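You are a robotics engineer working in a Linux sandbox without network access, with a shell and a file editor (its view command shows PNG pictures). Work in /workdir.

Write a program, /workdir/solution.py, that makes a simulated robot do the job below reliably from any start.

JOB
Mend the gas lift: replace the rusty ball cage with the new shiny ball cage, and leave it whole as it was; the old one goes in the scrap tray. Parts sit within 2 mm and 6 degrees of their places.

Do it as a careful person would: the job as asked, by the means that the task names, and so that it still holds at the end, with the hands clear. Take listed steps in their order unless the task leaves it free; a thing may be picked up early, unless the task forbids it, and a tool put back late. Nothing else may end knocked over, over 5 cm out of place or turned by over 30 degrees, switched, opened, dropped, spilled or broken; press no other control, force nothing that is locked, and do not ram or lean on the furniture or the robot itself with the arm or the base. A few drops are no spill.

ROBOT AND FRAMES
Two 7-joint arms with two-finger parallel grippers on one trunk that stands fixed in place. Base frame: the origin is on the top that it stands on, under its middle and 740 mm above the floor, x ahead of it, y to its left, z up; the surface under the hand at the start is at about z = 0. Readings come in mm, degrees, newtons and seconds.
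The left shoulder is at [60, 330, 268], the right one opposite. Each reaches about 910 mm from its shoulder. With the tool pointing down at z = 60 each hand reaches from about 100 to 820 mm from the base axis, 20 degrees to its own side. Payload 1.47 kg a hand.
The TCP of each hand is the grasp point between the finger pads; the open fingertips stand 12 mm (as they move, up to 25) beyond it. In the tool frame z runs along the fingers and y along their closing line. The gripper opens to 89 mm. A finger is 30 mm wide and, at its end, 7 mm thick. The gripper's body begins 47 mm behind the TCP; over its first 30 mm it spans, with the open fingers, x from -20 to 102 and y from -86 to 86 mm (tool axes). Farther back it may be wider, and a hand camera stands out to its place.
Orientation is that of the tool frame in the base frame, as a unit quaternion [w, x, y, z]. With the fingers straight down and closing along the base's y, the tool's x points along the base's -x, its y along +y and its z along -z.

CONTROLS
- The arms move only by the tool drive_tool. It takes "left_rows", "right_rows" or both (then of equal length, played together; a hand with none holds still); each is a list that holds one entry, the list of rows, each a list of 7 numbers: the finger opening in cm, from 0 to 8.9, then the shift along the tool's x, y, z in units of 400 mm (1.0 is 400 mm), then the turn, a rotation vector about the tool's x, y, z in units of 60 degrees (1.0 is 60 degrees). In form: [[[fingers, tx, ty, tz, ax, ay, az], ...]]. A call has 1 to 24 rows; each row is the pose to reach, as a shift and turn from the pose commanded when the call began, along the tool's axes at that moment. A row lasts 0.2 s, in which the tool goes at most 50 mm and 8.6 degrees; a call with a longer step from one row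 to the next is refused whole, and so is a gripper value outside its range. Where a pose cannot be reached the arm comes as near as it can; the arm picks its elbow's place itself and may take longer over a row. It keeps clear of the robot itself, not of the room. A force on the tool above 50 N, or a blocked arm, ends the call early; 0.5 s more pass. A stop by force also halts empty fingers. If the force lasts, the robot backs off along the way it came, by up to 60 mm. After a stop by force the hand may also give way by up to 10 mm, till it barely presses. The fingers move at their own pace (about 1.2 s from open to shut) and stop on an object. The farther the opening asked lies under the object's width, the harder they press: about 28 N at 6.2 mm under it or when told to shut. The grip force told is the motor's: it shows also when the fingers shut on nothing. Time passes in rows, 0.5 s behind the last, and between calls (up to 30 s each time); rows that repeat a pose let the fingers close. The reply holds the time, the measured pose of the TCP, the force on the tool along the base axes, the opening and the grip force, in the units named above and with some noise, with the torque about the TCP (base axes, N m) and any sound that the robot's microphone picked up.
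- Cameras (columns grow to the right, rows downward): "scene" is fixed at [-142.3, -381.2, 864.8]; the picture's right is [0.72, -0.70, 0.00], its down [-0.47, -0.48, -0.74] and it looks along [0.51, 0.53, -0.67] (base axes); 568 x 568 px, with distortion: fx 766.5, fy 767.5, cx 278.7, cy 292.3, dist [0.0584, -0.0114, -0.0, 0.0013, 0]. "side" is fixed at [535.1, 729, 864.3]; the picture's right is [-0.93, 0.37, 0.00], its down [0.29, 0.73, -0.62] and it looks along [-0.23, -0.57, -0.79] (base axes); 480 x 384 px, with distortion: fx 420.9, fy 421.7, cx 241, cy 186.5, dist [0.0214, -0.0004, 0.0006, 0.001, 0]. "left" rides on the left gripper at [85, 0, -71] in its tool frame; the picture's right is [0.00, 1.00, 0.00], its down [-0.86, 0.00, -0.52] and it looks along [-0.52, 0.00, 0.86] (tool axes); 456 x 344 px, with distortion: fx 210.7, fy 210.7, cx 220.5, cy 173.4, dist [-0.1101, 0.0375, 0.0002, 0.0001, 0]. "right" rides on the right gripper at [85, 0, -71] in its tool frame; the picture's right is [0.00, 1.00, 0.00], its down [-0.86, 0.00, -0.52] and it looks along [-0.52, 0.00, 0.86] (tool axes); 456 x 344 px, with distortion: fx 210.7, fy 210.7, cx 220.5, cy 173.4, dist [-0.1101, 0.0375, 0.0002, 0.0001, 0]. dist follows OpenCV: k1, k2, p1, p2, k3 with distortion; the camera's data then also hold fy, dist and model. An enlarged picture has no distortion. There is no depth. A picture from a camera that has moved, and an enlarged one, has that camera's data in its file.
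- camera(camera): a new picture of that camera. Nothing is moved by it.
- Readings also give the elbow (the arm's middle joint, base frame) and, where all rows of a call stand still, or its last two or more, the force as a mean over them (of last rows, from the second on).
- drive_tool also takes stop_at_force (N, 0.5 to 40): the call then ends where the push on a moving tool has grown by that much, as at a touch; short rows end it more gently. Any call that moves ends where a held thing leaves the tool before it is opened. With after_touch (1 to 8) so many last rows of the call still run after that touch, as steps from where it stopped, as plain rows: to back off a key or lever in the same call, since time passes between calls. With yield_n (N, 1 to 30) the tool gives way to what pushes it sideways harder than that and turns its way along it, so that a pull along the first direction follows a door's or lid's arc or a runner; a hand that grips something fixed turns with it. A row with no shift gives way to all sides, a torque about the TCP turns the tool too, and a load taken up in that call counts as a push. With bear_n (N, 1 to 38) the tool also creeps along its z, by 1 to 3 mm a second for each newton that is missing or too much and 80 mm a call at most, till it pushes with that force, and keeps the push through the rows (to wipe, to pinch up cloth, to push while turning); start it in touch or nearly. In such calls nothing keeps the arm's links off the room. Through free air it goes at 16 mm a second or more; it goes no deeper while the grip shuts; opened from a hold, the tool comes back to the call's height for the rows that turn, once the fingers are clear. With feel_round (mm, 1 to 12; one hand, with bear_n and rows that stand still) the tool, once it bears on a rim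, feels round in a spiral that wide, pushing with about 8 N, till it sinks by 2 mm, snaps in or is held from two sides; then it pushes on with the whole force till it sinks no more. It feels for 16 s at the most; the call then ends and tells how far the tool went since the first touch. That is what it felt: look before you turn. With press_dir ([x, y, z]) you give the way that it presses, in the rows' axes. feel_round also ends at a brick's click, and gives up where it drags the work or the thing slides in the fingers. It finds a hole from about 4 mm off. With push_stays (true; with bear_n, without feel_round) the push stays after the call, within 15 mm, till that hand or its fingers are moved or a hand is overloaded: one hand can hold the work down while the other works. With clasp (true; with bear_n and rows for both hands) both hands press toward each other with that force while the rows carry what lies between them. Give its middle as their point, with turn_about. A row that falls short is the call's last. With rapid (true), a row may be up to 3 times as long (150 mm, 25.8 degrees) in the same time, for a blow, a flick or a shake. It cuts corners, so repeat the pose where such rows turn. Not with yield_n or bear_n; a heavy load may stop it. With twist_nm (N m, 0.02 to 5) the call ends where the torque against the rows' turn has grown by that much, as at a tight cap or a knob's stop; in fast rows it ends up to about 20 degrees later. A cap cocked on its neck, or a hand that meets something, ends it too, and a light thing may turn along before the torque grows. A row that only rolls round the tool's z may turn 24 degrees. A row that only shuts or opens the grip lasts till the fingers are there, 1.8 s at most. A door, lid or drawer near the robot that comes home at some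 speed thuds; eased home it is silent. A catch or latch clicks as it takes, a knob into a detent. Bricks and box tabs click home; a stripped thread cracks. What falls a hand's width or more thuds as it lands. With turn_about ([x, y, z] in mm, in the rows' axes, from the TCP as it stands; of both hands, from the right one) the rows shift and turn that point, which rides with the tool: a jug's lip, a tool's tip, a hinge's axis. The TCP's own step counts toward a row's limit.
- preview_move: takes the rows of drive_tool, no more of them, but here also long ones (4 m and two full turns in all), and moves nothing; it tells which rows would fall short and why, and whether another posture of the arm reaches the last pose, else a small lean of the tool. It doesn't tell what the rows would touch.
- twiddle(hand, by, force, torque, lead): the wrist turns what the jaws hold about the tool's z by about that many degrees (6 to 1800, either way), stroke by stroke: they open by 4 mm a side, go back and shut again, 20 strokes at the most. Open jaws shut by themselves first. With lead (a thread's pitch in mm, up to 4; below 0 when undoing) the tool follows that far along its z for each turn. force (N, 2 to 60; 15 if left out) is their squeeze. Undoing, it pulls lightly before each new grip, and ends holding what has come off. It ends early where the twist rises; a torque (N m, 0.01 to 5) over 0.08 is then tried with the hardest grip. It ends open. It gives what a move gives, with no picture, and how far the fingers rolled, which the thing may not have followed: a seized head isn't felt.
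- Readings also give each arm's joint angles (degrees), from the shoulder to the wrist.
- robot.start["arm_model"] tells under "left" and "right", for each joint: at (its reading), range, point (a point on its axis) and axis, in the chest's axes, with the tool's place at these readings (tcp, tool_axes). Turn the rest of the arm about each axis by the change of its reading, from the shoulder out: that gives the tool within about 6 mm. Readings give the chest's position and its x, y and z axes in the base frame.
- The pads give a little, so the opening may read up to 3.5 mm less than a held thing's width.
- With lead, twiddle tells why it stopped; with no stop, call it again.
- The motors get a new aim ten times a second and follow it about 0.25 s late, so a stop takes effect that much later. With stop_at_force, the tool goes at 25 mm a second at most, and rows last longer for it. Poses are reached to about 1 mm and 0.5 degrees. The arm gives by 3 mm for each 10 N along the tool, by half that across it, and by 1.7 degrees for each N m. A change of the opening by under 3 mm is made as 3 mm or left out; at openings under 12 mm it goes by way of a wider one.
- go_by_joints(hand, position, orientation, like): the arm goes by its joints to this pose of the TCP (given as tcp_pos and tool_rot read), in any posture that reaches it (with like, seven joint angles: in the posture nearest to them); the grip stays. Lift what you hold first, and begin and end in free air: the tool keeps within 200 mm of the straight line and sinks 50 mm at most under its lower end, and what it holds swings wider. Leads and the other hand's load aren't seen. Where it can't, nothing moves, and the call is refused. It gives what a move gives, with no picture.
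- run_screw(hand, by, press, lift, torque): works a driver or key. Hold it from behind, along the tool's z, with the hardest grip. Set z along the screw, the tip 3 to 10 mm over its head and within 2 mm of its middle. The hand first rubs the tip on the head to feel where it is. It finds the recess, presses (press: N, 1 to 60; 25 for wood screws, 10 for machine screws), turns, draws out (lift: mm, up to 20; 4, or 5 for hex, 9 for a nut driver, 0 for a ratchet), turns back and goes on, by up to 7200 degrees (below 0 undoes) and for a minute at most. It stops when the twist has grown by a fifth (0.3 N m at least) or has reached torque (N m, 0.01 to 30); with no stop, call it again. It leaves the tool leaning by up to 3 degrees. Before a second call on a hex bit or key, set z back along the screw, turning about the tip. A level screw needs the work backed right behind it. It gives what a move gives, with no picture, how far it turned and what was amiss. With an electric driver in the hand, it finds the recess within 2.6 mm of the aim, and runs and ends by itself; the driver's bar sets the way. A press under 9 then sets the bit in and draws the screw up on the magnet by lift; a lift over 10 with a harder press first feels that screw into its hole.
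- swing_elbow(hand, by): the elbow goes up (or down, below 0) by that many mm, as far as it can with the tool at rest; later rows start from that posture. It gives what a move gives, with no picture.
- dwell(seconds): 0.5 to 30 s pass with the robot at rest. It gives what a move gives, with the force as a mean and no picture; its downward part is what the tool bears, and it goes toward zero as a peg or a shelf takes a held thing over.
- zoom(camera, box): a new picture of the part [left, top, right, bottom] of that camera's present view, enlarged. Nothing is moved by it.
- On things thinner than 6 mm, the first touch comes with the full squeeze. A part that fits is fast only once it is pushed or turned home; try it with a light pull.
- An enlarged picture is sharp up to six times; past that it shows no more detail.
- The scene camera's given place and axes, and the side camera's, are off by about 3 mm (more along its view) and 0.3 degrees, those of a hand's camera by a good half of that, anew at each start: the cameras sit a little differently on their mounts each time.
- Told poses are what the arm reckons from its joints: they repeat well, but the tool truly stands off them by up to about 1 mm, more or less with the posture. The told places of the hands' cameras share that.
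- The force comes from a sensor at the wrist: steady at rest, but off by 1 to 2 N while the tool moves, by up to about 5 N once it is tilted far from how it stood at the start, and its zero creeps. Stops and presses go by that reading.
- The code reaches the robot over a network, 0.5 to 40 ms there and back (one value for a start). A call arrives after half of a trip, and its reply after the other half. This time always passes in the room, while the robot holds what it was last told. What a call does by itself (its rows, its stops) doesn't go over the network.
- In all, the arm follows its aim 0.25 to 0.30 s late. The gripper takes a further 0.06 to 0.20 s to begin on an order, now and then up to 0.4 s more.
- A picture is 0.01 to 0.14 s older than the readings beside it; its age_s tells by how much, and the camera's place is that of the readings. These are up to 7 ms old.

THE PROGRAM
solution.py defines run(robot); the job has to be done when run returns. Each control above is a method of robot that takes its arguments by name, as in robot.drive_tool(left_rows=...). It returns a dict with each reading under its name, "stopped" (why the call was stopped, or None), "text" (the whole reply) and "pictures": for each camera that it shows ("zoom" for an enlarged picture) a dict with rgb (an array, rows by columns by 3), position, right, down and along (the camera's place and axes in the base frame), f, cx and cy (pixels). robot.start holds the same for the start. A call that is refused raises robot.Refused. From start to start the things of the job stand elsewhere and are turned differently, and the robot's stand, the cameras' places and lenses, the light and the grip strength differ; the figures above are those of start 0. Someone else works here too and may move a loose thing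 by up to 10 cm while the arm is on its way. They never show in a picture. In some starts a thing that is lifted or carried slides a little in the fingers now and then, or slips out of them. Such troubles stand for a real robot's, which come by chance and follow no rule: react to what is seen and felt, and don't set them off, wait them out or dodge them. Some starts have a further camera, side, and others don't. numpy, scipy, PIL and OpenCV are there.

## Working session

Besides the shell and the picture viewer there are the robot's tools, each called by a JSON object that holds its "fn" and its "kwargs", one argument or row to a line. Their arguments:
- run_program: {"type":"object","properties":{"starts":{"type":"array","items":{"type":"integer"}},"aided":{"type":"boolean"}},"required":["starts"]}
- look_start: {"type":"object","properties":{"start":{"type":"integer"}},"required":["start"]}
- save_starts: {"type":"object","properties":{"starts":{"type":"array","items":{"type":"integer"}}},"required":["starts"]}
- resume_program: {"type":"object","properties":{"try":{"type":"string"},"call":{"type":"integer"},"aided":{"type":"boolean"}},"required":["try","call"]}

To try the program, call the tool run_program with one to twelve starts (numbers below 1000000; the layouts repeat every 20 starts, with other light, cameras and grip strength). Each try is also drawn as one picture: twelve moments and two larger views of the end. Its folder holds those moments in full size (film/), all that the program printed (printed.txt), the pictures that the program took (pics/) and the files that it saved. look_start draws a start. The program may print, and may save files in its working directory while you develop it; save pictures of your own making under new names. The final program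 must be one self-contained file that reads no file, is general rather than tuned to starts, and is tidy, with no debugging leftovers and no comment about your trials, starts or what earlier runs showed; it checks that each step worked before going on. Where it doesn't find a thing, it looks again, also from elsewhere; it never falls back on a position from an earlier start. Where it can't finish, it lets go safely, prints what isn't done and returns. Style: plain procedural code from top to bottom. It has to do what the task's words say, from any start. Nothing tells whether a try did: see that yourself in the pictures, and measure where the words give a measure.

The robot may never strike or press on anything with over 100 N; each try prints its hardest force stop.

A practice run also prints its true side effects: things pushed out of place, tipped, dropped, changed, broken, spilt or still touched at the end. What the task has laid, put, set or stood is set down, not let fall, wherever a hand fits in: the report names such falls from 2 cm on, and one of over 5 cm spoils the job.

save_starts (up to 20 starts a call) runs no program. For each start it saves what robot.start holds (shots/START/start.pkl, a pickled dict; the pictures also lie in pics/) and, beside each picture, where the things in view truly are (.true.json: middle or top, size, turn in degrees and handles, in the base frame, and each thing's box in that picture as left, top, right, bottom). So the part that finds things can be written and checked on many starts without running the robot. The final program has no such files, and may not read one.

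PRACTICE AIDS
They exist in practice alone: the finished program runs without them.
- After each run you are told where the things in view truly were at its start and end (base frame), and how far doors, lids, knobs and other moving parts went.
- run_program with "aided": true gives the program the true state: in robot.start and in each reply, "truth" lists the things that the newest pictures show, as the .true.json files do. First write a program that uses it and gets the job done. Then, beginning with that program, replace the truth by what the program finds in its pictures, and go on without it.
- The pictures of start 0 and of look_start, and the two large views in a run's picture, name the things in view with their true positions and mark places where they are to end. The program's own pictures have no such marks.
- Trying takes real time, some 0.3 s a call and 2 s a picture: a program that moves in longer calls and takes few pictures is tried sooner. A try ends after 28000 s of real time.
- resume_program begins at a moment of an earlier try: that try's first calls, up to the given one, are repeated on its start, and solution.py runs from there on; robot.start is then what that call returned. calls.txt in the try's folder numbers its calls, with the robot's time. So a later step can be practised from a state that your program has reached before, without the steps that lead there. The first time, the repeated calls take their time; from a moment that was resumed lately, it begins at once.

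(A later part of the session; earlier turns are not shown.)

```bash
cd /workdir; cat dev/build.sh; cat src/10_core.py
```

```text
#!/bin/bash
cd /workdir
if [ "$1" = final ]; then cat src/*.py | grep -v '# DEV' > solution.py
else cat src/*.py $1 dev/hooks.py > solution.py; fi
python -m py_compile solution.py && wc -l solution.py
"""Mend the gas lift: swap the rusty ball cage for the shiny one.

The right hand takes off the cap, the tube (the end washer rides on it) and the upper
race, lays the rusty cage in the scrap tray, threads on the shiny cage and builds the
lift up again. Every part is measured with the hand camera before it is gripped, in the
fingers, and after it is set down. Lengths are in mm, angles in degrees.
"""
from types import SimpleNamespace

import cv2
import numpy as np
from numpy.linalg import norm
from scipy import ndimage, optimize
from scipy.spatial.transform import Rotation

UP = np.array([0.0, 0.0, 1.0])
RIGHT_SHOULDER = np.array([60.0, -330.0])
LEFT_SHOULDER = np.array([60.0, 330.0])
GRIPPER_ROW = 300       # below this row the hand camera shows the gripper's body

# Where the left hand waits, and joint angles: the left arm aside, the left arm turned
# to leave room beside its own shoulder, and the right arm over the table.
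LEFT_REST = [400, 480, 430]
LEFT_ASIDE = [-15, -15, -5, 100, 0, 95, -140]
LEFT_TURNED = [58, -38, -50, 99, -29, 106, -114]
RIGHT_READY = [35, -15, 0, 105, 0, 110, -145]

# The places from which the hand camera looks the table over.
VIEWPOINTS = [(300, -100), (300, 130), (390, 40), (450, -130), (480, -320), (330, -380)]
VIEW_HEIGHT = 370.0

# The map of the table: the size of a cell and the place of every cell.
CELL = 2.0
GRID = np.stack(np.meshgrid(np.arange(0, 800, CELL), np.arange(-660, 520, CELL), indexing="ij"), axis=-1)

# Ranges of hue, saturation and value.
COLOURS = {
    "green": [(68, 190), (0.07, 0.45), (0.15, 1)],
    "red": [(-20, 11), (0.42, 1), (0.15, 1)],
    "orange": [(12, 28), (0.45, 1), (0.4, 1)],
    "rust": [(8, 30), (0.22, 0.7), (0.1, 0.62)],
    "wood": [(24, 48), (0.28, 1), (0.3, 1)],
    "brass": [(34, 62), (0.45, 1), (0.25, 1)],
    "pale": [(-60, 300), (0, 0.2), (0.38, 1)],
    "dark": [(-60, 300), (0, 0.55), (0, 0.38)],
    "glare": [(-60, 300), (0, 0.5), (0.8, 1)],
}


def round_part(name, radius, height, colour, face, seat, depth, edges):
    """Describe a part. Its place is the middle of its top, its axis points out of the top.

    face: the radii between which the top shows its colour; seat: the height of the top
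    over the top of the mounted tube; depth: how far the fingertips reach below the top;
    edges: the circles that it shows, as radius, distance below the top and half the arc.
    """
    return SimpleNamespace(name=name, radius=radius, height=height, colour=colour, face=face,
                           seat=seat, depth=depth, edges=edges)


CAGE_EDGES = [(11.8, 0, 180), (4.47, 0, 180), (11.8, 3.75, 65)]
RACE_EDGES = [(13.03, 0, 180), (4.47, 0, 180), (13.03, 2.6, 65)]
CAP = round_part("cap", 10, 18, "red", (5, 8), 22.2, 16,
                 [(8.5, 0, 180), (10, 1.5, 180), (10, 18, 180), (4.3, 16.5, 180)])
WASHER = round_part("end washer", 17, 3, "pale", (11, 16), 3, 5, [(17, 0, 180), (4.47, 0, 180), (17, 3, 65)])
TUBE = round_part("tube", 25, 125, "dark", (20, 24), 0, 30, [(25, 0, 180), (25, 125, 180)])
RACE = round_part("upper race", 13, 2.5, "pale", (6, 12), -4, 6.3, RACE_EDGES)
RUSTY = round_part("rusty cage", 11.8, 4.9, "rust", (5.5, 11), -7.6, 8, CAGE_EDGES)
SHINY = round_part("shiny cage", 11.8, 4.9, "brass", (10.6, 11.4), -7.6, 8, CAGE_EDGES)
LOWER_RACE = round_part("lower race", 13, 2.5, "pale", (6, 12), -12.5, 6.3, RACE_EDGES)
PARTS = (CAP, WASHER, TUBE, RACE, RUSTY, SHINY, LOWER_RACE)
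HEAD = round_part("top of the lift", 25, 6, "pale", (12, 16), 3, 0,
                  [(17, 0, 120), (17, 3, 65), (25, 3, 140), (10, -17.7, 180)])
ROD_TIP = 19.3          # over the top of the mounted tube
LIFT_HEIGHT = 169.8     # the top of the mounted tube over the table
SOCKET_HEIGHT = 46.0    # the square block in which the lift stands
SPARE_HEIGHT = 27.0     # the top of the new cage on its peg

# What the program knows while it runs:
#   aim, rot, opening       the pose and the finger opening last commanded
#   held, hang, hang_axis   the part in the fingers, its place and its axis in the tool frame
#   lens, bias, balance     the hand camera in the tool frame, its offset and its colour gains
#   lift, yaw, table        the top of the mounted tube, the hand's yaw there, the table's height
#   tray, fixed, far        the scrap tray, the heights of what stays put, the table's far edge
#   views, spots, heard     the first pictures, the parking spots used, the sounds picked up
#   cage_depth              how far the fingertips reach below the top of a cage on the rod
# Each part also has a place (None while unknown or held), an axis, the spin that the hand
# has given it, and whether it fell.
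st = SimpleNamespace()


class Failed(Exception):
    """The job cannot go on."""


    """The step that is under way has to be made anew."""


# ---------------------------------------------------------------- moving the hand

def turn(axis, degrees):
    return Rotation.from_euler(axis, degrees, degrees=True).as_matrix()


def down(yaw, pitch=0.0):
    """The tool pointing down; a pitch turns the camera toward looking straight down."""
    return turn("z", yaw) @ turn("y", pitch) @ np.diag([-1.0, 1.0, -1.0])


def yaw_of(rot):
    return np.degrees(np.arctan2(-rot[0, 1], rot[1, 1]))


def bearing(point):
    """The direction of a point from the right shoulder; the wrist turns up to about this yaw."""
    x, y = np.asarray(point[:2]) - RIGHT_SHOULDER
    return np.degrees(np.arctan2(y, x))


def fingertip(opening):
    """How far the fingertips stand beyond the TCP."""
    return np.interp(opening, [0, 10, 24, 34, 44, 50, 60, 70, 89],
                     [24.5, 25.1, 25.3, 24.9, 24, 23.1, 21.2, 18.9, 12.6])


def tool_pose():
    w, x, y, z = st.reading["right_tool_rot"]
    return np.array(st.reading["right_tcp_pos"]), Rotation.from_quat([x, y, z, w]).as_matrix()


def go_by_joints(hand, point, rot, like):
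    x, y, z, w = Rotation.from_matrix(rot).as_quat().tolist()
    st.reading = st.robot.go_by_joints(hand=hand, position=point, orientation=[w, x, y, z], like=like)
    st.aim, st.rot = tool_pose()


def row_to(point, rot):
    """The shift and turn from the commanded pose to another, in a row's units."""
    shift = st.rot.T @ (point - st.aim)
    spin = Rotation.from_matrix(st.rot.T @ rot).as_rotvec(degrees=True)
    return np.r_[shift / 400, spin / 60]


def reachable(point, rot):
    rows = [[st.opening / 10, *row_to(p, rot).tolist()] for p in (np.r_[point[:2], max(point[2], 200)], point)]
    return "every row is in reach" in st.robot.preview_move(right_rows=[rows])["text"]


def holds(part):
    gap = st.reading["right_finger_gap"]
    return -4 < gap - 2 * part.radius < 1 and st.reading["right_gripper_force"] > 8


def drive(steps, **how):
    """Play rows of shifts and turns; True if they were cut short."""
    rows = [[st.opening / 10, *map(float, step)] for step in steps]
    st.reading = st.robot.drive_tool(right_rows=[rows], **how)
    st.heard += st.reading["text"].partition("heard")[2]
    cut_short = bool(st.reading["stopped"]) or "out of reach" in st.reading["text"]
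    if cut_short or "bear_n" in how:
        st.aim, st.rot = tool_pose()
    else:
        st.aim = st.aim + st.rot @ steps[-1][:3] * 400
        st.rot = st.rot @ Rotation.from_rotvec(steps[-1][3:] * 60, degrees=True).as_matrix()
    if st.held and not holds(st.held):
        raise Again(f"the {st.held.name} slipped out of the fingers")
    return cut_short


def move(point, rot=None, step=30.0, **how):
    """Go to a pose on a straight line; True if something stopped the hand."""
    rot = st.rot if rot is None else rot
    while True:
        row = row_to(point, rot)
        count = int(max(norm(row[:3]) * 400 / step, norm(row[3:]) * 60 / 8)) + 1
        if drive([row * min(1, (i + 1) / count) for i in range(min(count + 1, 24))], **how):
            return True
        if count < 24:
            return False


def move_z(z, **how):
    return move(np.r_[st.aim[:2], z], **how)


def trim(point, tolerance):
    """Take out what the arm falls short of a point by."""
    for _ in range(2):
        short = point - tool_pose()[0]
        short *= np.abs(short) > tolerance
        if short.any():
            move(st.aim + 0.7 * short)


def lower(z, force=3.0, soft=6.0):
    """Go down to a height, the last stretch slowly; True if the hand met something."""
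    for _ in range(2):
        if st.aim[2] < z + soft + 2 or not move_z(z + soft, step=5, stop_at_force=force + 2):
            return move_z(z, step=1.2, stop_at_force=force)
    return True


def set_fingers(opening):
    st.opening = opening
    drive([np.zeros(6)])


# ---------------------------------------------------------------- keeping clear

def hand_points(opening):
    """Points on the underside of the gripper, the camera and the wrist, in the tool frame."""
    half, tip = opening / 2, fingertip(opening)
    points = [(x, side * (half + out), z) for x in (-15, -5, 5, 15) for side in (-1, 1)
              for out, z in ((0, tip), (8, tip), (16, tip - 14), (30, tip - 32), (44, -47))]
    points += [(x, y, -47) for x in (-20, 0, 20, 40) for y in range(-60, 61, 15)]
    points += [(x, y, -47) for x in range(50, 103, 13) for y in (-20, 0, 20)]
    points += [(x, y, z) for x in (-65, -40, 0, 40) for y in (-45, -22, 0, 22, 45) for z in (-90, -125, -160)]
    points += [(x, y, z) for x in range(-64, 65, 32) for y in range(-64, 65, 32) for z in (-200, -240, -280)]
    return np.array(points, float)


def body_points(part, place, axis):
    """Points all over a part."""
    rim = part.radius * radials(np.array([0.3, 0.7, 0.1]), axis, np.arange(0, 360, 30))
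    along = np.linspace(0, part.height, int(part.height / 10) + 2)[:, None, None] * axis
    return (place + np.vstack([rim, np.zeros(3)]) - along).reshape(-1, 3)


def cell_of(points):
    index = np.rint((np.asarray(points)[..., :2] - GRID[0, 0]) / CELL).astype(int)
    return tuple(np.clip(index[..., k], 0, GRID.shape[k] - 1) for k in range(2))


def heights(without=None):
    """The height of whatever stands on each cell of the table."""
    height = st.fixed.copy()
    if st.tray:
        inside = tray_margin(GRID)
        height[inside > -2] = 27
        height[inside > 6] = 4
    for part in PARTS:
        if part.place is not None and part is not without:
            points = body_points(part, part.place, part.axis)
            under = np.zeros(height.shape, np.uint8)
            cv2.fillConvexPoly(under, cv2.convexHull(np.column_stack(cell_of(points)[::-1]).astype(np.int32)), 1)
            height = np.maximum(height, under * points[:, 2].max())
    return height


def overlaps(height, points):
    """How deep each point lies in what stands on the table."""
    return height[cell_of(points)] - points[:, 2]


def carried_points():
    """The hand with what it holds, in the tool frame."""
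    points = hand_points(max(st.opening, st.reading["right_finger_gap"]))
    return np.vstack([points, body_points(st.held, st.hang, st.hang_axis)]) if st.held else points


def fly(point, rot):
    """Go to a pose over everything that stands in between."""
    if norm(tool_pose()[0] - st.aim) > 3:
        st.aim, st.rot = tool_pose()
    if abs(yaw_of(rot) - yaw_of(st.rot)) > 150:
        fly(np.r_[(st.aim + point)[:2] / 2, max(st.aim[2], 250)], down((yaw_of(rot) + yaw_of(st.rot)) / 2))
    legs = [(point, rot)]
    if norm(point[:2] - st.aim[:2]) > 8 or norm(row_to(point, rot)[3:]) > 0.1:
        height, points = ndimage.maximum_filter(heights(), 9), carried_points()
        spin = Rotation.from_matrix(st.rot.T @ rot).as_rotvec()
        cruise = 0
        for share in np.linspace(0, 1, 60):
            between = st.rot @ Rotation.from_rotvec(share * spin).as_matrix()
            ground = (st.aim + share * (point - st.aim)) * (1, 1, 0)
            cruise = max(cruise, overlaps(height, ground + points @ between.T).max() + (25 if st.held else 8))
        if cruise > 470:
            raise Again("the way is barred")
        if point[2] < cruise:
            legs.insert(0, (np.r_[point[:2], cruise], rot))
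        if st.aim[2] < cruise:
            legs.insert(0, (np.r_[st.aim[:2], cruise], st.rot))
    for leg in legs:
        move(*leg)
        if norm(tool_pose()[0] - leg[0]) > 6:
            raise Again("the hand was held up on its way")


def best_pose(poses, opening, height):
    """Of poses in order of preference, the first within reach where the hand has room."""
    points = hand_points(opening)
    height = ndimage.maximum_filter(np.where(height > 5, height, -10.0), 3)
    free = [(point, rot) for point, rot in poses
            if -179 < yaw_of(rot) < bearing(point) - 8 and overlaps(height, point + points @ rot.T).max() < 3]
    return next((pose for pose in free[:60] if reachable(*pose)), None)
```

```bash
cd /workdir; cat src/20_see.py
```

```text
# ---------------------------------------------------------------- seeing

def project(pic, points):
    seen = (points - pic["position"]) @ np.array([pic["right"], pic["down"], pic["along"]]).T
    xy = seen[..., :2] / np.maximum(seen[..., 2:], 1)
    if "dist" in pic:
        r2 = (xy ** 2).sum(-1, keepdims=True)
        xy = xy * (1 + pic["dist"][0] * r2 + pic["dist"][1] * r2 ** 2)
    return xy * pic["f"] + [pic["cx"], pic["cy"]]


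def sample(image, pixels):
    pixels = np.clip(pixels, -1e4, 1e4).astype(np.float32)
    return cv2.remap(image, pixels, None, cv2.INTER_LINEAR)


def look(point=None, width=0.0):
    """A picture of the hand camera: all of its view, or a patch so wide round a point."""
    tcp, rot = tool_pose()
    if point is None:
        pic = st.robot.camera(camera="right")["pictures"]["right"]
    else:
        view = dict(st.lens, position=tcp + rot @ st.lens["position"])
        view.update({axis: rot @ st.lens[axis] for axis in ("right", "down", "along")})
        size = np.array(view["rgb"].shape[1::-1])
        half = size / 2 * np.clip(width * view["f"] / norm(point - view["position"]) / size[1], 1 / 6, 1)
        middle = np.clip(project(view, point), half, size - half)
        box = np.rint(np.r_[middle - half, middle + half]).astype(int).tolist()
        pic = st.robot.zoom(camera="right", box=box)["pictures"]["zoom"]
    return dict(pic, position=pic["position"] + rot @ st.bias)


def shows(pic, points, colour):
    """Which points of a 2-D array of points have a colour in a picture."""
    rgb = sample(pic["rgb"], project(pic, points)).astype(np.float32) / 255
    balanced = np.where(rgb > 0.96, 1, np.minimum(rgb * st.balance, 1))
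    hsv = cv2.cvtColor(balanced.astype(np.float32), cv2.COLOR_RGB2HSV)
    hsv[..., 0] = (hsv[..., 0] + 60) % 360 - 60

    def inside(name):
        low, high = np.transpose(COLOURS[name])
        return ((hsv >= low) & (hsv <= high)).all(-1) & rgb.any(-1)

    if colour == "pale":
        return inside("pale") & ~inside("green") | inside("glare") & (hsv[..., 2] > 0.95)
    return inside("brass") | inside("glare") if colour == "brass" else inside(colour)


def changes(pic, before, points):
    """How much each point has changed, from 0 to 1, since an earlier picture from the same place."""
    now, then = (sample(one["rgb"], project(one, points)).astype(np.float32) for one in (pic, before))
    seen = ndimage.binary_erosion(now.any(-1) & then.any(-1), iterations=3)
    now *= np.median((then[seen] + 1) / (now[seen] + 1), axis=0)
    near = np.ones((5, 5), np.uint8)
    beyond = np.maximum(now - cv2.dilate(then, near), cv2.erode(then, near) - now).max(-1)
    return np.clip((beyond - 5) / 20, 0, 1) * seen


def level(z):
    return np.dstack([GRID, np.full(GRID.shape[:2], float(z))])


def ring_share(mask, inner, outer):
    """For every cell, the share of a mask in a ring around it."""
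    span = np.arange(-np.ceil(outer / CELL), np.ceil(outer / CELL) + 1) * CELL
    distance = np.hypot(span[:, None], span)
    ring = ((distance >= inner) & (distance <= outer)).astype(np.float32)
    return cv2.filter2D(mask.astype(np.float32), -1, ring / ring.sum(), borderType=cv2.BORDER_CONSTANT)


def peaks(score, least, z, apart=25):
    """The places where a score over the table peaks, best first."""
    found, score = [], score.copy()
    while score.max() > least and len(found) < 6:
        xy = GRID[np.unravel_index(score.argmax(), score.shape)]
        found.append(np.r_[xy, z])
        score[norm(GRID - xy, axis=-1) < apart] = 0
    return found


def radials(view, axis, degrees):
    """Directions square to an axis, counted from the side that faces the camera."""
    near = view - axis * (view @ axis)
    near = near / norm(near)
    angle = np.radians(degrees)[:, None]
    return np.cos(angle) * near + np.sin(angle) * np.cross(axis, near)


def outline(part, view, axis):
    """Points on the edges that a part shows, with the direction of the edge at each."""
    points, tangents = [], []
    for radius, below, arc in part.edges:
        end_shows = view @ axis > 0 if below <= part.height / 2 else view @ axis < -part.height
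        if not end_shows:
            arc = 65 * (radius > part.radius - 1)
        out = radials(view, axis, np.linspace(-arc, arc, arc // 3, endpoint=False))
        points.append(radius * out - below * axis)
        tangents.append(np.cross(axis, out))
    aside = norm(np.cross(view, axis))
    if part.height > 10 and aside > 2 * part.radius:
        flank = np.degrees(np.arccos(part.radius / aside))
        for out in radials(view, axis, np.array([-flank, flank])):
            points.append(part.radius * out - np.outer(np.linspace(0.2, 0.9, 15), part.height * axis))
            tangents.append(np.tile(axis, (15, 1)))
    return np.vstack(points), np.vstack(tangents)


def gradients(pic, blur):
    root = np.sqrt(pic["rgb"].astype(np.float32) + 10)
    gx, gy = (blur * ndimage.gaussian_filter(root, (blur, blur, 0), order) for order in ((0, 1, 0), (1, 0, 0)))
    return np.dstack([(gx * gx).sum(2), (gx * gy).sum(2), (gy * gy).sum(2)])


def contrast(pic, field, part, places, axis):
    """The contrast across and along each outline point, for a part at each of the places."""
    middle = places.mean(0)
    points, tangents = outline(part, pic["position"] - middle, axis)
    u, v = (project(pic, middle + points + 0.1 * tangents) - project(pic, middle + points)).T
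    xx, xy, yy = np.moveaxis(sample(field, project(pic, places[:, None] + points)), -1, 0)
    across = np.maximum(xx * v * v - 2 * xy * u * v + yy * u * u, 0) / (u * u + v * v + 1e-12)
    return np.sqrt(across), np.sqrt(np.maximum(xx + yy - across, 0))


def likeness(pic, field, part, places, axis):
    """How strongly edges run along the outline, for each of the places; glitter counts for little."""
    across, along = contrast(pic, field, part, places, axis)
    return np.sqrt(np.maximum(across - along, 0)).mean(1)


def span_of(part, axis):
    """How much of a part's length has to be looked at: none while it stands upright."""
    return part.height * (axis[2] < 0.9)


def fit(pic, part, guess, reach, axes=(UP,), rises=(0,), tilts=(), pivot=0.5, level_known=False):
    """Lay a part's outline on the edges in a picture and tell how well it matches.

    The part is sought up to reach beside the guess, turned to each of the axes about a
    pivot (a share of its height below its top) and brought nearer the camera by each of
    the rises. Then its place is refined, and its turn about the directions in tilts.
    """
    view = pic["position"] - guess
    pixel = norm(view) / pic["f"]
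    stride = max(0.4, 2 * pixel, reach / 20)
    span = np.arange(-reach, reach + stride / 2, stride)
    beside = np.array([(x, y, 0) for x in span for y in span])
    field = gradients(pic, max(2, 0.7 * stride / pixel))
    best = -1
    for trial in axes:
        for rise in rises:
            places = guess + beside + view * rise / view[2] + (trial - axes[0]) * part.height * pivot
            scores = likeness(pic, field, part, places, trial)
            if scores.max() > best:
                best, start, start_axis = scores.max(), places[scores.argmax()], trial

    def pose(p):
        spin = sum((angle * about for angle, about in zip(p[3:], tilts)), np.zeros(3))
        axis = Rotation.from_rotvec(spin / max(part.radius / 2, part.height / 2)).apply(start_axis)
        return start + (p[0], p[1], 0) + (0 if level_known else 3 * p[2] * view / norm(view)), axis

    def misfit(p):
        place, axis = pose(p)
        return -likeness(pic, field, part, place[None], axis)[0]

    p = np.zeros(3 + len(tilts))
    for blur in (max(2, 0.5 * stride / pixel), 1.2):
        field = gradients(pic, blur)
        simplex = np.vstack([p, p + 0.3 * np.eye(len(p))])
        p = optimize.minimize(misfit, p, method="Nelder-Mead", bounds=[(-6, 6)] * len(p),
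                              options=dict(initial_simplex=simplex, xatol=0.02, fatol=1e-4, maxfev=300)).x
    place, axis = pose(p)
    across, along = contrast(pic, field, part, place[None], axis)
    grain = np.sqrt(np.median(field[..., 0] + field[..., 2]))
    sharp = np.sum((across > 2 * along) & (across > 2 * grain)) / max(np.count_nonzero(across), 0.6 * across.size)
    face = np.linspace(*part.face, 3)[:, None, None] * radials(view, axis, np.arange(0, 360, 6))
    coloured = shows(pic, face + place - axis * span_of(part, axis) / 4, part.colour).mean()
    note(pic, part, guess, place, axis, sharp, coloured)  # DEV
    edge_on = part.height < 10 and view @ axis < 0.4 * norm(view)
    return SimpleNamespace(place=place, axis=axis, sharp=sharp * (not edge_on),
                           good=sharp > 0.58 and coloured > 0.35 and not edge_on)


def right_way_round(pic, part, found):
    """Turn a fit end for end if need be: the cap's open end is dark within, the tube's is uneven."""
    middle = found.place - found.axis * part.height / 2
    view = pic["position"] - middle
    toward = found.axis * np.sign(view @ found.axis)
    radii = np.array([2, 7.5] if part is CAP else range(9, 24, 2))
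    rings = middle + toward * part.height / 2 + radii[:, None, None] * radials(view, toward, np.arange(0, 360, 10))
    shades = sample(pic["rgb"], project(pic, rings)).sum(-1)
    dark, bright = np.median(shades, axis=1) if part is CAP else np.percentile(shades, (10, 90))
    log('   mouth', part.name, dark, bright, round(dark / (bright + 1), 2), 'seen', round(view @ toward / norm(view), 2))  # DEV
    found.axis = -toward if dark < (0.8 if part is CAP else 0.72) * bright else toward
    found.place = middle + found.axis * part.height / 2


def recognise(pic, part, ground, reach, rises):
    """Fit a part, resting near a point, in the postures that it can have; the best match."""
    level_ways = radials(np.eye(3)[0], UP, np.arange(0, 360, 6 if part is TUBE else 15))
    postures = [([UP], part.height / 2, [])]
    if part.height < 10:
        view = (pic["position"] - ground) / norm(pic["position"] - ground)
        leaning = [way * np.sin(lean) + UP * np.cos(lean) for lean in (0.45, 0.9, 1.35) for way in level_ways[::2]]
        postures.append(([axis for axis in leaning if axis @ view > 0.5], part.radius / 2, np.eye(3)[:2]))
    else:
        postures += [(level_ways, part.radius, [UP])] + [([-UP], part.height / 2, [])] * (part is CAP)
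    fits = []
    for axes, z, tilts in postures:
        fits.append(fit(pic, part, ground + z * UP + axes[0] * part.height / 2, reach, axes, rises, tilts))
        if on_rod(ground) or (fits[-1].good and fits[-1].sharp > 0.85):
            break
    found = max(fits, key=lambda one: one.sharp + one.good + 0.05 * (one is fits[0]))
    if not on_rod(ground) and (part is CAP or part is TUBE and span_of(part, found.axis)):
        right_way_round(pic, part, found)
    return found


# ---------------------------------------------------------------- the lie of the table

def survey(point):
    """A picture straight down on the table from above a point; None if that is out of reach."""
    rot = down(min(0, bearing(point) - 25), 25)
    st.opening = 0 if st.held else 89
    if not reachable(point, rot):
        return None
    fly(point, rot)
    pic = look()
    return dict(pic, rgb=pic["rgb"][:GRIPPER_ROW])


def surveys():
    """The first pictures of the table, each with a new one from the same place."""
    for point, before in st.views:
        pic = survey(point)
        if pic:
            yield pic, before


def white_balance(pic):
    """Gains that give the table its own colour in this light."""
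    pixels = pic["rgb"][:190, 100:380].reshape(-1, 3) + 1.0
    greenness = pixels[:, 1] / pixels[:, [0, 2]].max(1)
    table = np.median(pixels[greenness > np.percentile(greenness, 50)], axis=0)
    log('   balance', table)  # DEV
    return np.array([0.92, 1, 0.86]) * table[1] / table


def find_tray(pic):
    """The tray's middle and the turn of its long side, if the picture shows all of it."""
    labels, count = ndimage.label(ndimage.binary_opening(shows(pic, level(22), "orange"), iterations=2))
    if count:
        cells = GRID[labels == 1 + np.bincount(labels[labels > 0] - 1).argmax()]
        middle, size, angle = cv2.minAreaRect(cells.astype(np.float32))
        log('   tray', np.round(middle), np.round(size), round(angle))  # DEV
        if np.allclose(sorted(size), (110, 140), atol=18):
            return SimpleNamespace(middle=np.array(middle), yaw=angle + 90 * (size[0] < size[1]))
    return None


def tray_margin(points):
    """How far inside the tray's outer edge the points lie."""
    local = (points[..., :2] - st.tray.middle) @ turn("z", st.tray.yaw)[:2, :2]
    return np.min((70, 55) - np.abs(local), axis=-1)


def find_lift(pic):
    """The top of the tube, known by the red cap on the white washer on the black tube."""
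    top = LIFT_HEIGHT + HEAD.seat
    score = (ring_share(shows(pic, level(top + 15), "red"), 0, 8)
             * ring_share(shows(pic, level(top), "pale"), 11, 16)
             * ring_share(~shows(pic, level(top), "pale"), 19, 24))
    log('   lift score', score.max())  # DEV
    for guess in peaks(score, 0.08, top)[:3]:
        found = fit(look(guess, 90), HEAD, guess, 12, level_known=True)
        if found.good:
            return found.place - HEAD.seat * UP
    return None


def find_spare(views):
    """Where the new cage should be: over the middle of its small wooden block."""
    for pic in views:
        wood = shows(pic, level(12), "wood") & (tray_margin(GRID) < -8)
        wood = ndimage.binary_closing(wood, iterations=6)
        found = peaks(ring_share(wood, 0, 27) - 3 * ring_share(wood, 42, 52), 0.5, SPARE_HEIGHT)
        log('   block', found)  # DEV
        if found:
            return found[0]
    return None


def map_leaflet(bare):
    """The heights of the leaflet: behind the lift it rises from a straight foot, 420 long."""
    span = np.arange(-250, 251, CELL)
    around = np.stack(np.meshgrid(span, span, indexing="ij"), axis=-1)
    behind = (GRID[..., 0] > st.lift[0] + 50) & (np.abs(GRID[..., 1] - st.lift[1]) < 250)
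    best, height = 0.5, np.zeros(bare.shape)
    for yaw in range(-30, 31, 2):
        back, left = np.moveaxis(around @ turn("z", yaw)[:2, :2], -1, 0)
        under = (np.abs(back - 20) < 20) & (np.abs(left) < 210)
        before = (np.abs(back + 10) < 10) & (np.abs(left) < 210)
        beside = (np.abs(back - 20) < 20) & (np.abs(left + 225) < 15)
        kernel = before / before.sum() / 2 + beside / beside.sum() / 2 - under / under.sum()
        score = cv2.filter2D(bare.astype(float), -1, kernel, borderType=cv2.BORDER_REPLICATE) * behind
        if score.max() > best:
            best, foot = score.max(), GRID[np.unravel_index(score.argmax(), score.shape)]
            back, left = np.moveaxis((GRID - foot) @ turn("z", yaw)[:2, :2], -1, 0)
            height = np.clip(2.1 * (back + 6), 0, 275) * (np.abs(left) < 220)
    log('   leaflet', best)  # DEV
    return height


def map_table(views):
    """The heights of what stays put: bare table, low things, the leaflet, the lift, the wall."""
    bare = np.any([shows(pic, level(0), "green") for pic in views], axis=0)
    bare = ndimage.binary_closing(ndimage.binary_opening(bare), iterations=2) | (tray_margin(GRID) > -12)
    height = np.maximum(np.where(bare, 0.0, 34.0), map_leaflet(bare))
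    if SHINY.place is not None:
        from_block = norm(GRID - SHINY.place[:2], axis=-1)
        height[~bare & (from_block < 48)] = 14
        height[from_block < 8] = 38
    from_lift = norm(GRID - st.lift[:2], axis=-1)
    height[~bare & (from_lift < 80)] = 13
    height[from_lift < 42] = SOCKET_HEIGHT
    height[from_lift < 20] = LIFT_HEIGHT + CAP.seat
    height[GRID[..., 0] > st.far] = 1000
    return height


def explore():
    """Find the lift, the new cage and the tray, and map the table."""
    st.views, st.lift, st.tray = [], None, None
    for x, y in VIEWPOINTS:
        point = np.array([min(x, st.far - 200), y, VIEW_HEIGHT])
        pic = survey(point)
        if not pic:
            continue
        if not st.views:
            st.balance = white_balance(pic)
        st.views.append((point, pic))
        table_rows = shows(pic, level(0), "green").sum(1) * CELL > 100
        st.far = max(st.far, GRID[table_rows, 0, 0].max(initial=0))
        st.lift = find_lift(pic) if st.lift is None else st.lift
        st.tray = st.tray or find_tray(pic)
    if st.lift is None or not st.tray:
        raise Again("the lift or the scrap tray was not found")
    views = [pic for _, pic in st.views]
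    SHINY.place = find_spare(views)
    st.fixed = map_table(views)
    log('   far', st.far); dump('map', st.fixed)  # DEV


def seat(part):
    return st.lift + part.seat * UP


def on_rod(place):
    return norm(place[:2] - st.lift[:2]) < 8


def working_yaw():
    """The hand's yaw for all work on the rod: it must get there with room to spare."""
    if norm(st.lift[:2] - LEFT_SHOULDER) < 230:
        go_by_joints("left", LEFT_REST, down(60), LEFT_TURNED)
    ends = [st.lift + (-8, 12, -10), st.lift + (-8, 12, 175)]
    for yaw in yaws_near(-7.5):
        if -179 < yaw < bearing(st.lift) - 15 and all(reachable(end, down(yaw)) for end in ends):
            return yaw
    raise Failed("the lift is out of reach")


def measure_lift():
    """Get the lift's axis from close by, and its height by a touch on the tube's top.

    The touch also tells how far the hand camera is off along the tool.
    """
    st.yaw = working_yaw()
    set_fingers(40)
    fly(seat(HEAD) + 65 * UP, down(st.yaw))
    found = fit(look(seat(HEAD), 70), HEAD, seat(HEAD), 8)
    if not found.good:
        raise Again("the top of the lift does not look as it should")
    head = found.place
    move(head + 35 * UP)
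    if not lower(head[2] - HEAD.seat + fingertip(40) - 9, soft=16):
        raise Again("the fingers did not meet the top of the tube")
    st.lift = np.r_[head[:2], tool_pose()[0][2] - fingertip(40)]
    st.bias[2] = head[2] - seat(HEAD)[2]
    st.table = st.lift[2] - LIFT_HEIGHT
    log('   CAL', st.lift, st.bias)  # DEV
    move_z(st.aim[2] + 40)
    for part in (CAP, TUBE, RACE, RUSTY, LOWER_RACE):
        part.place = seat(part)
```

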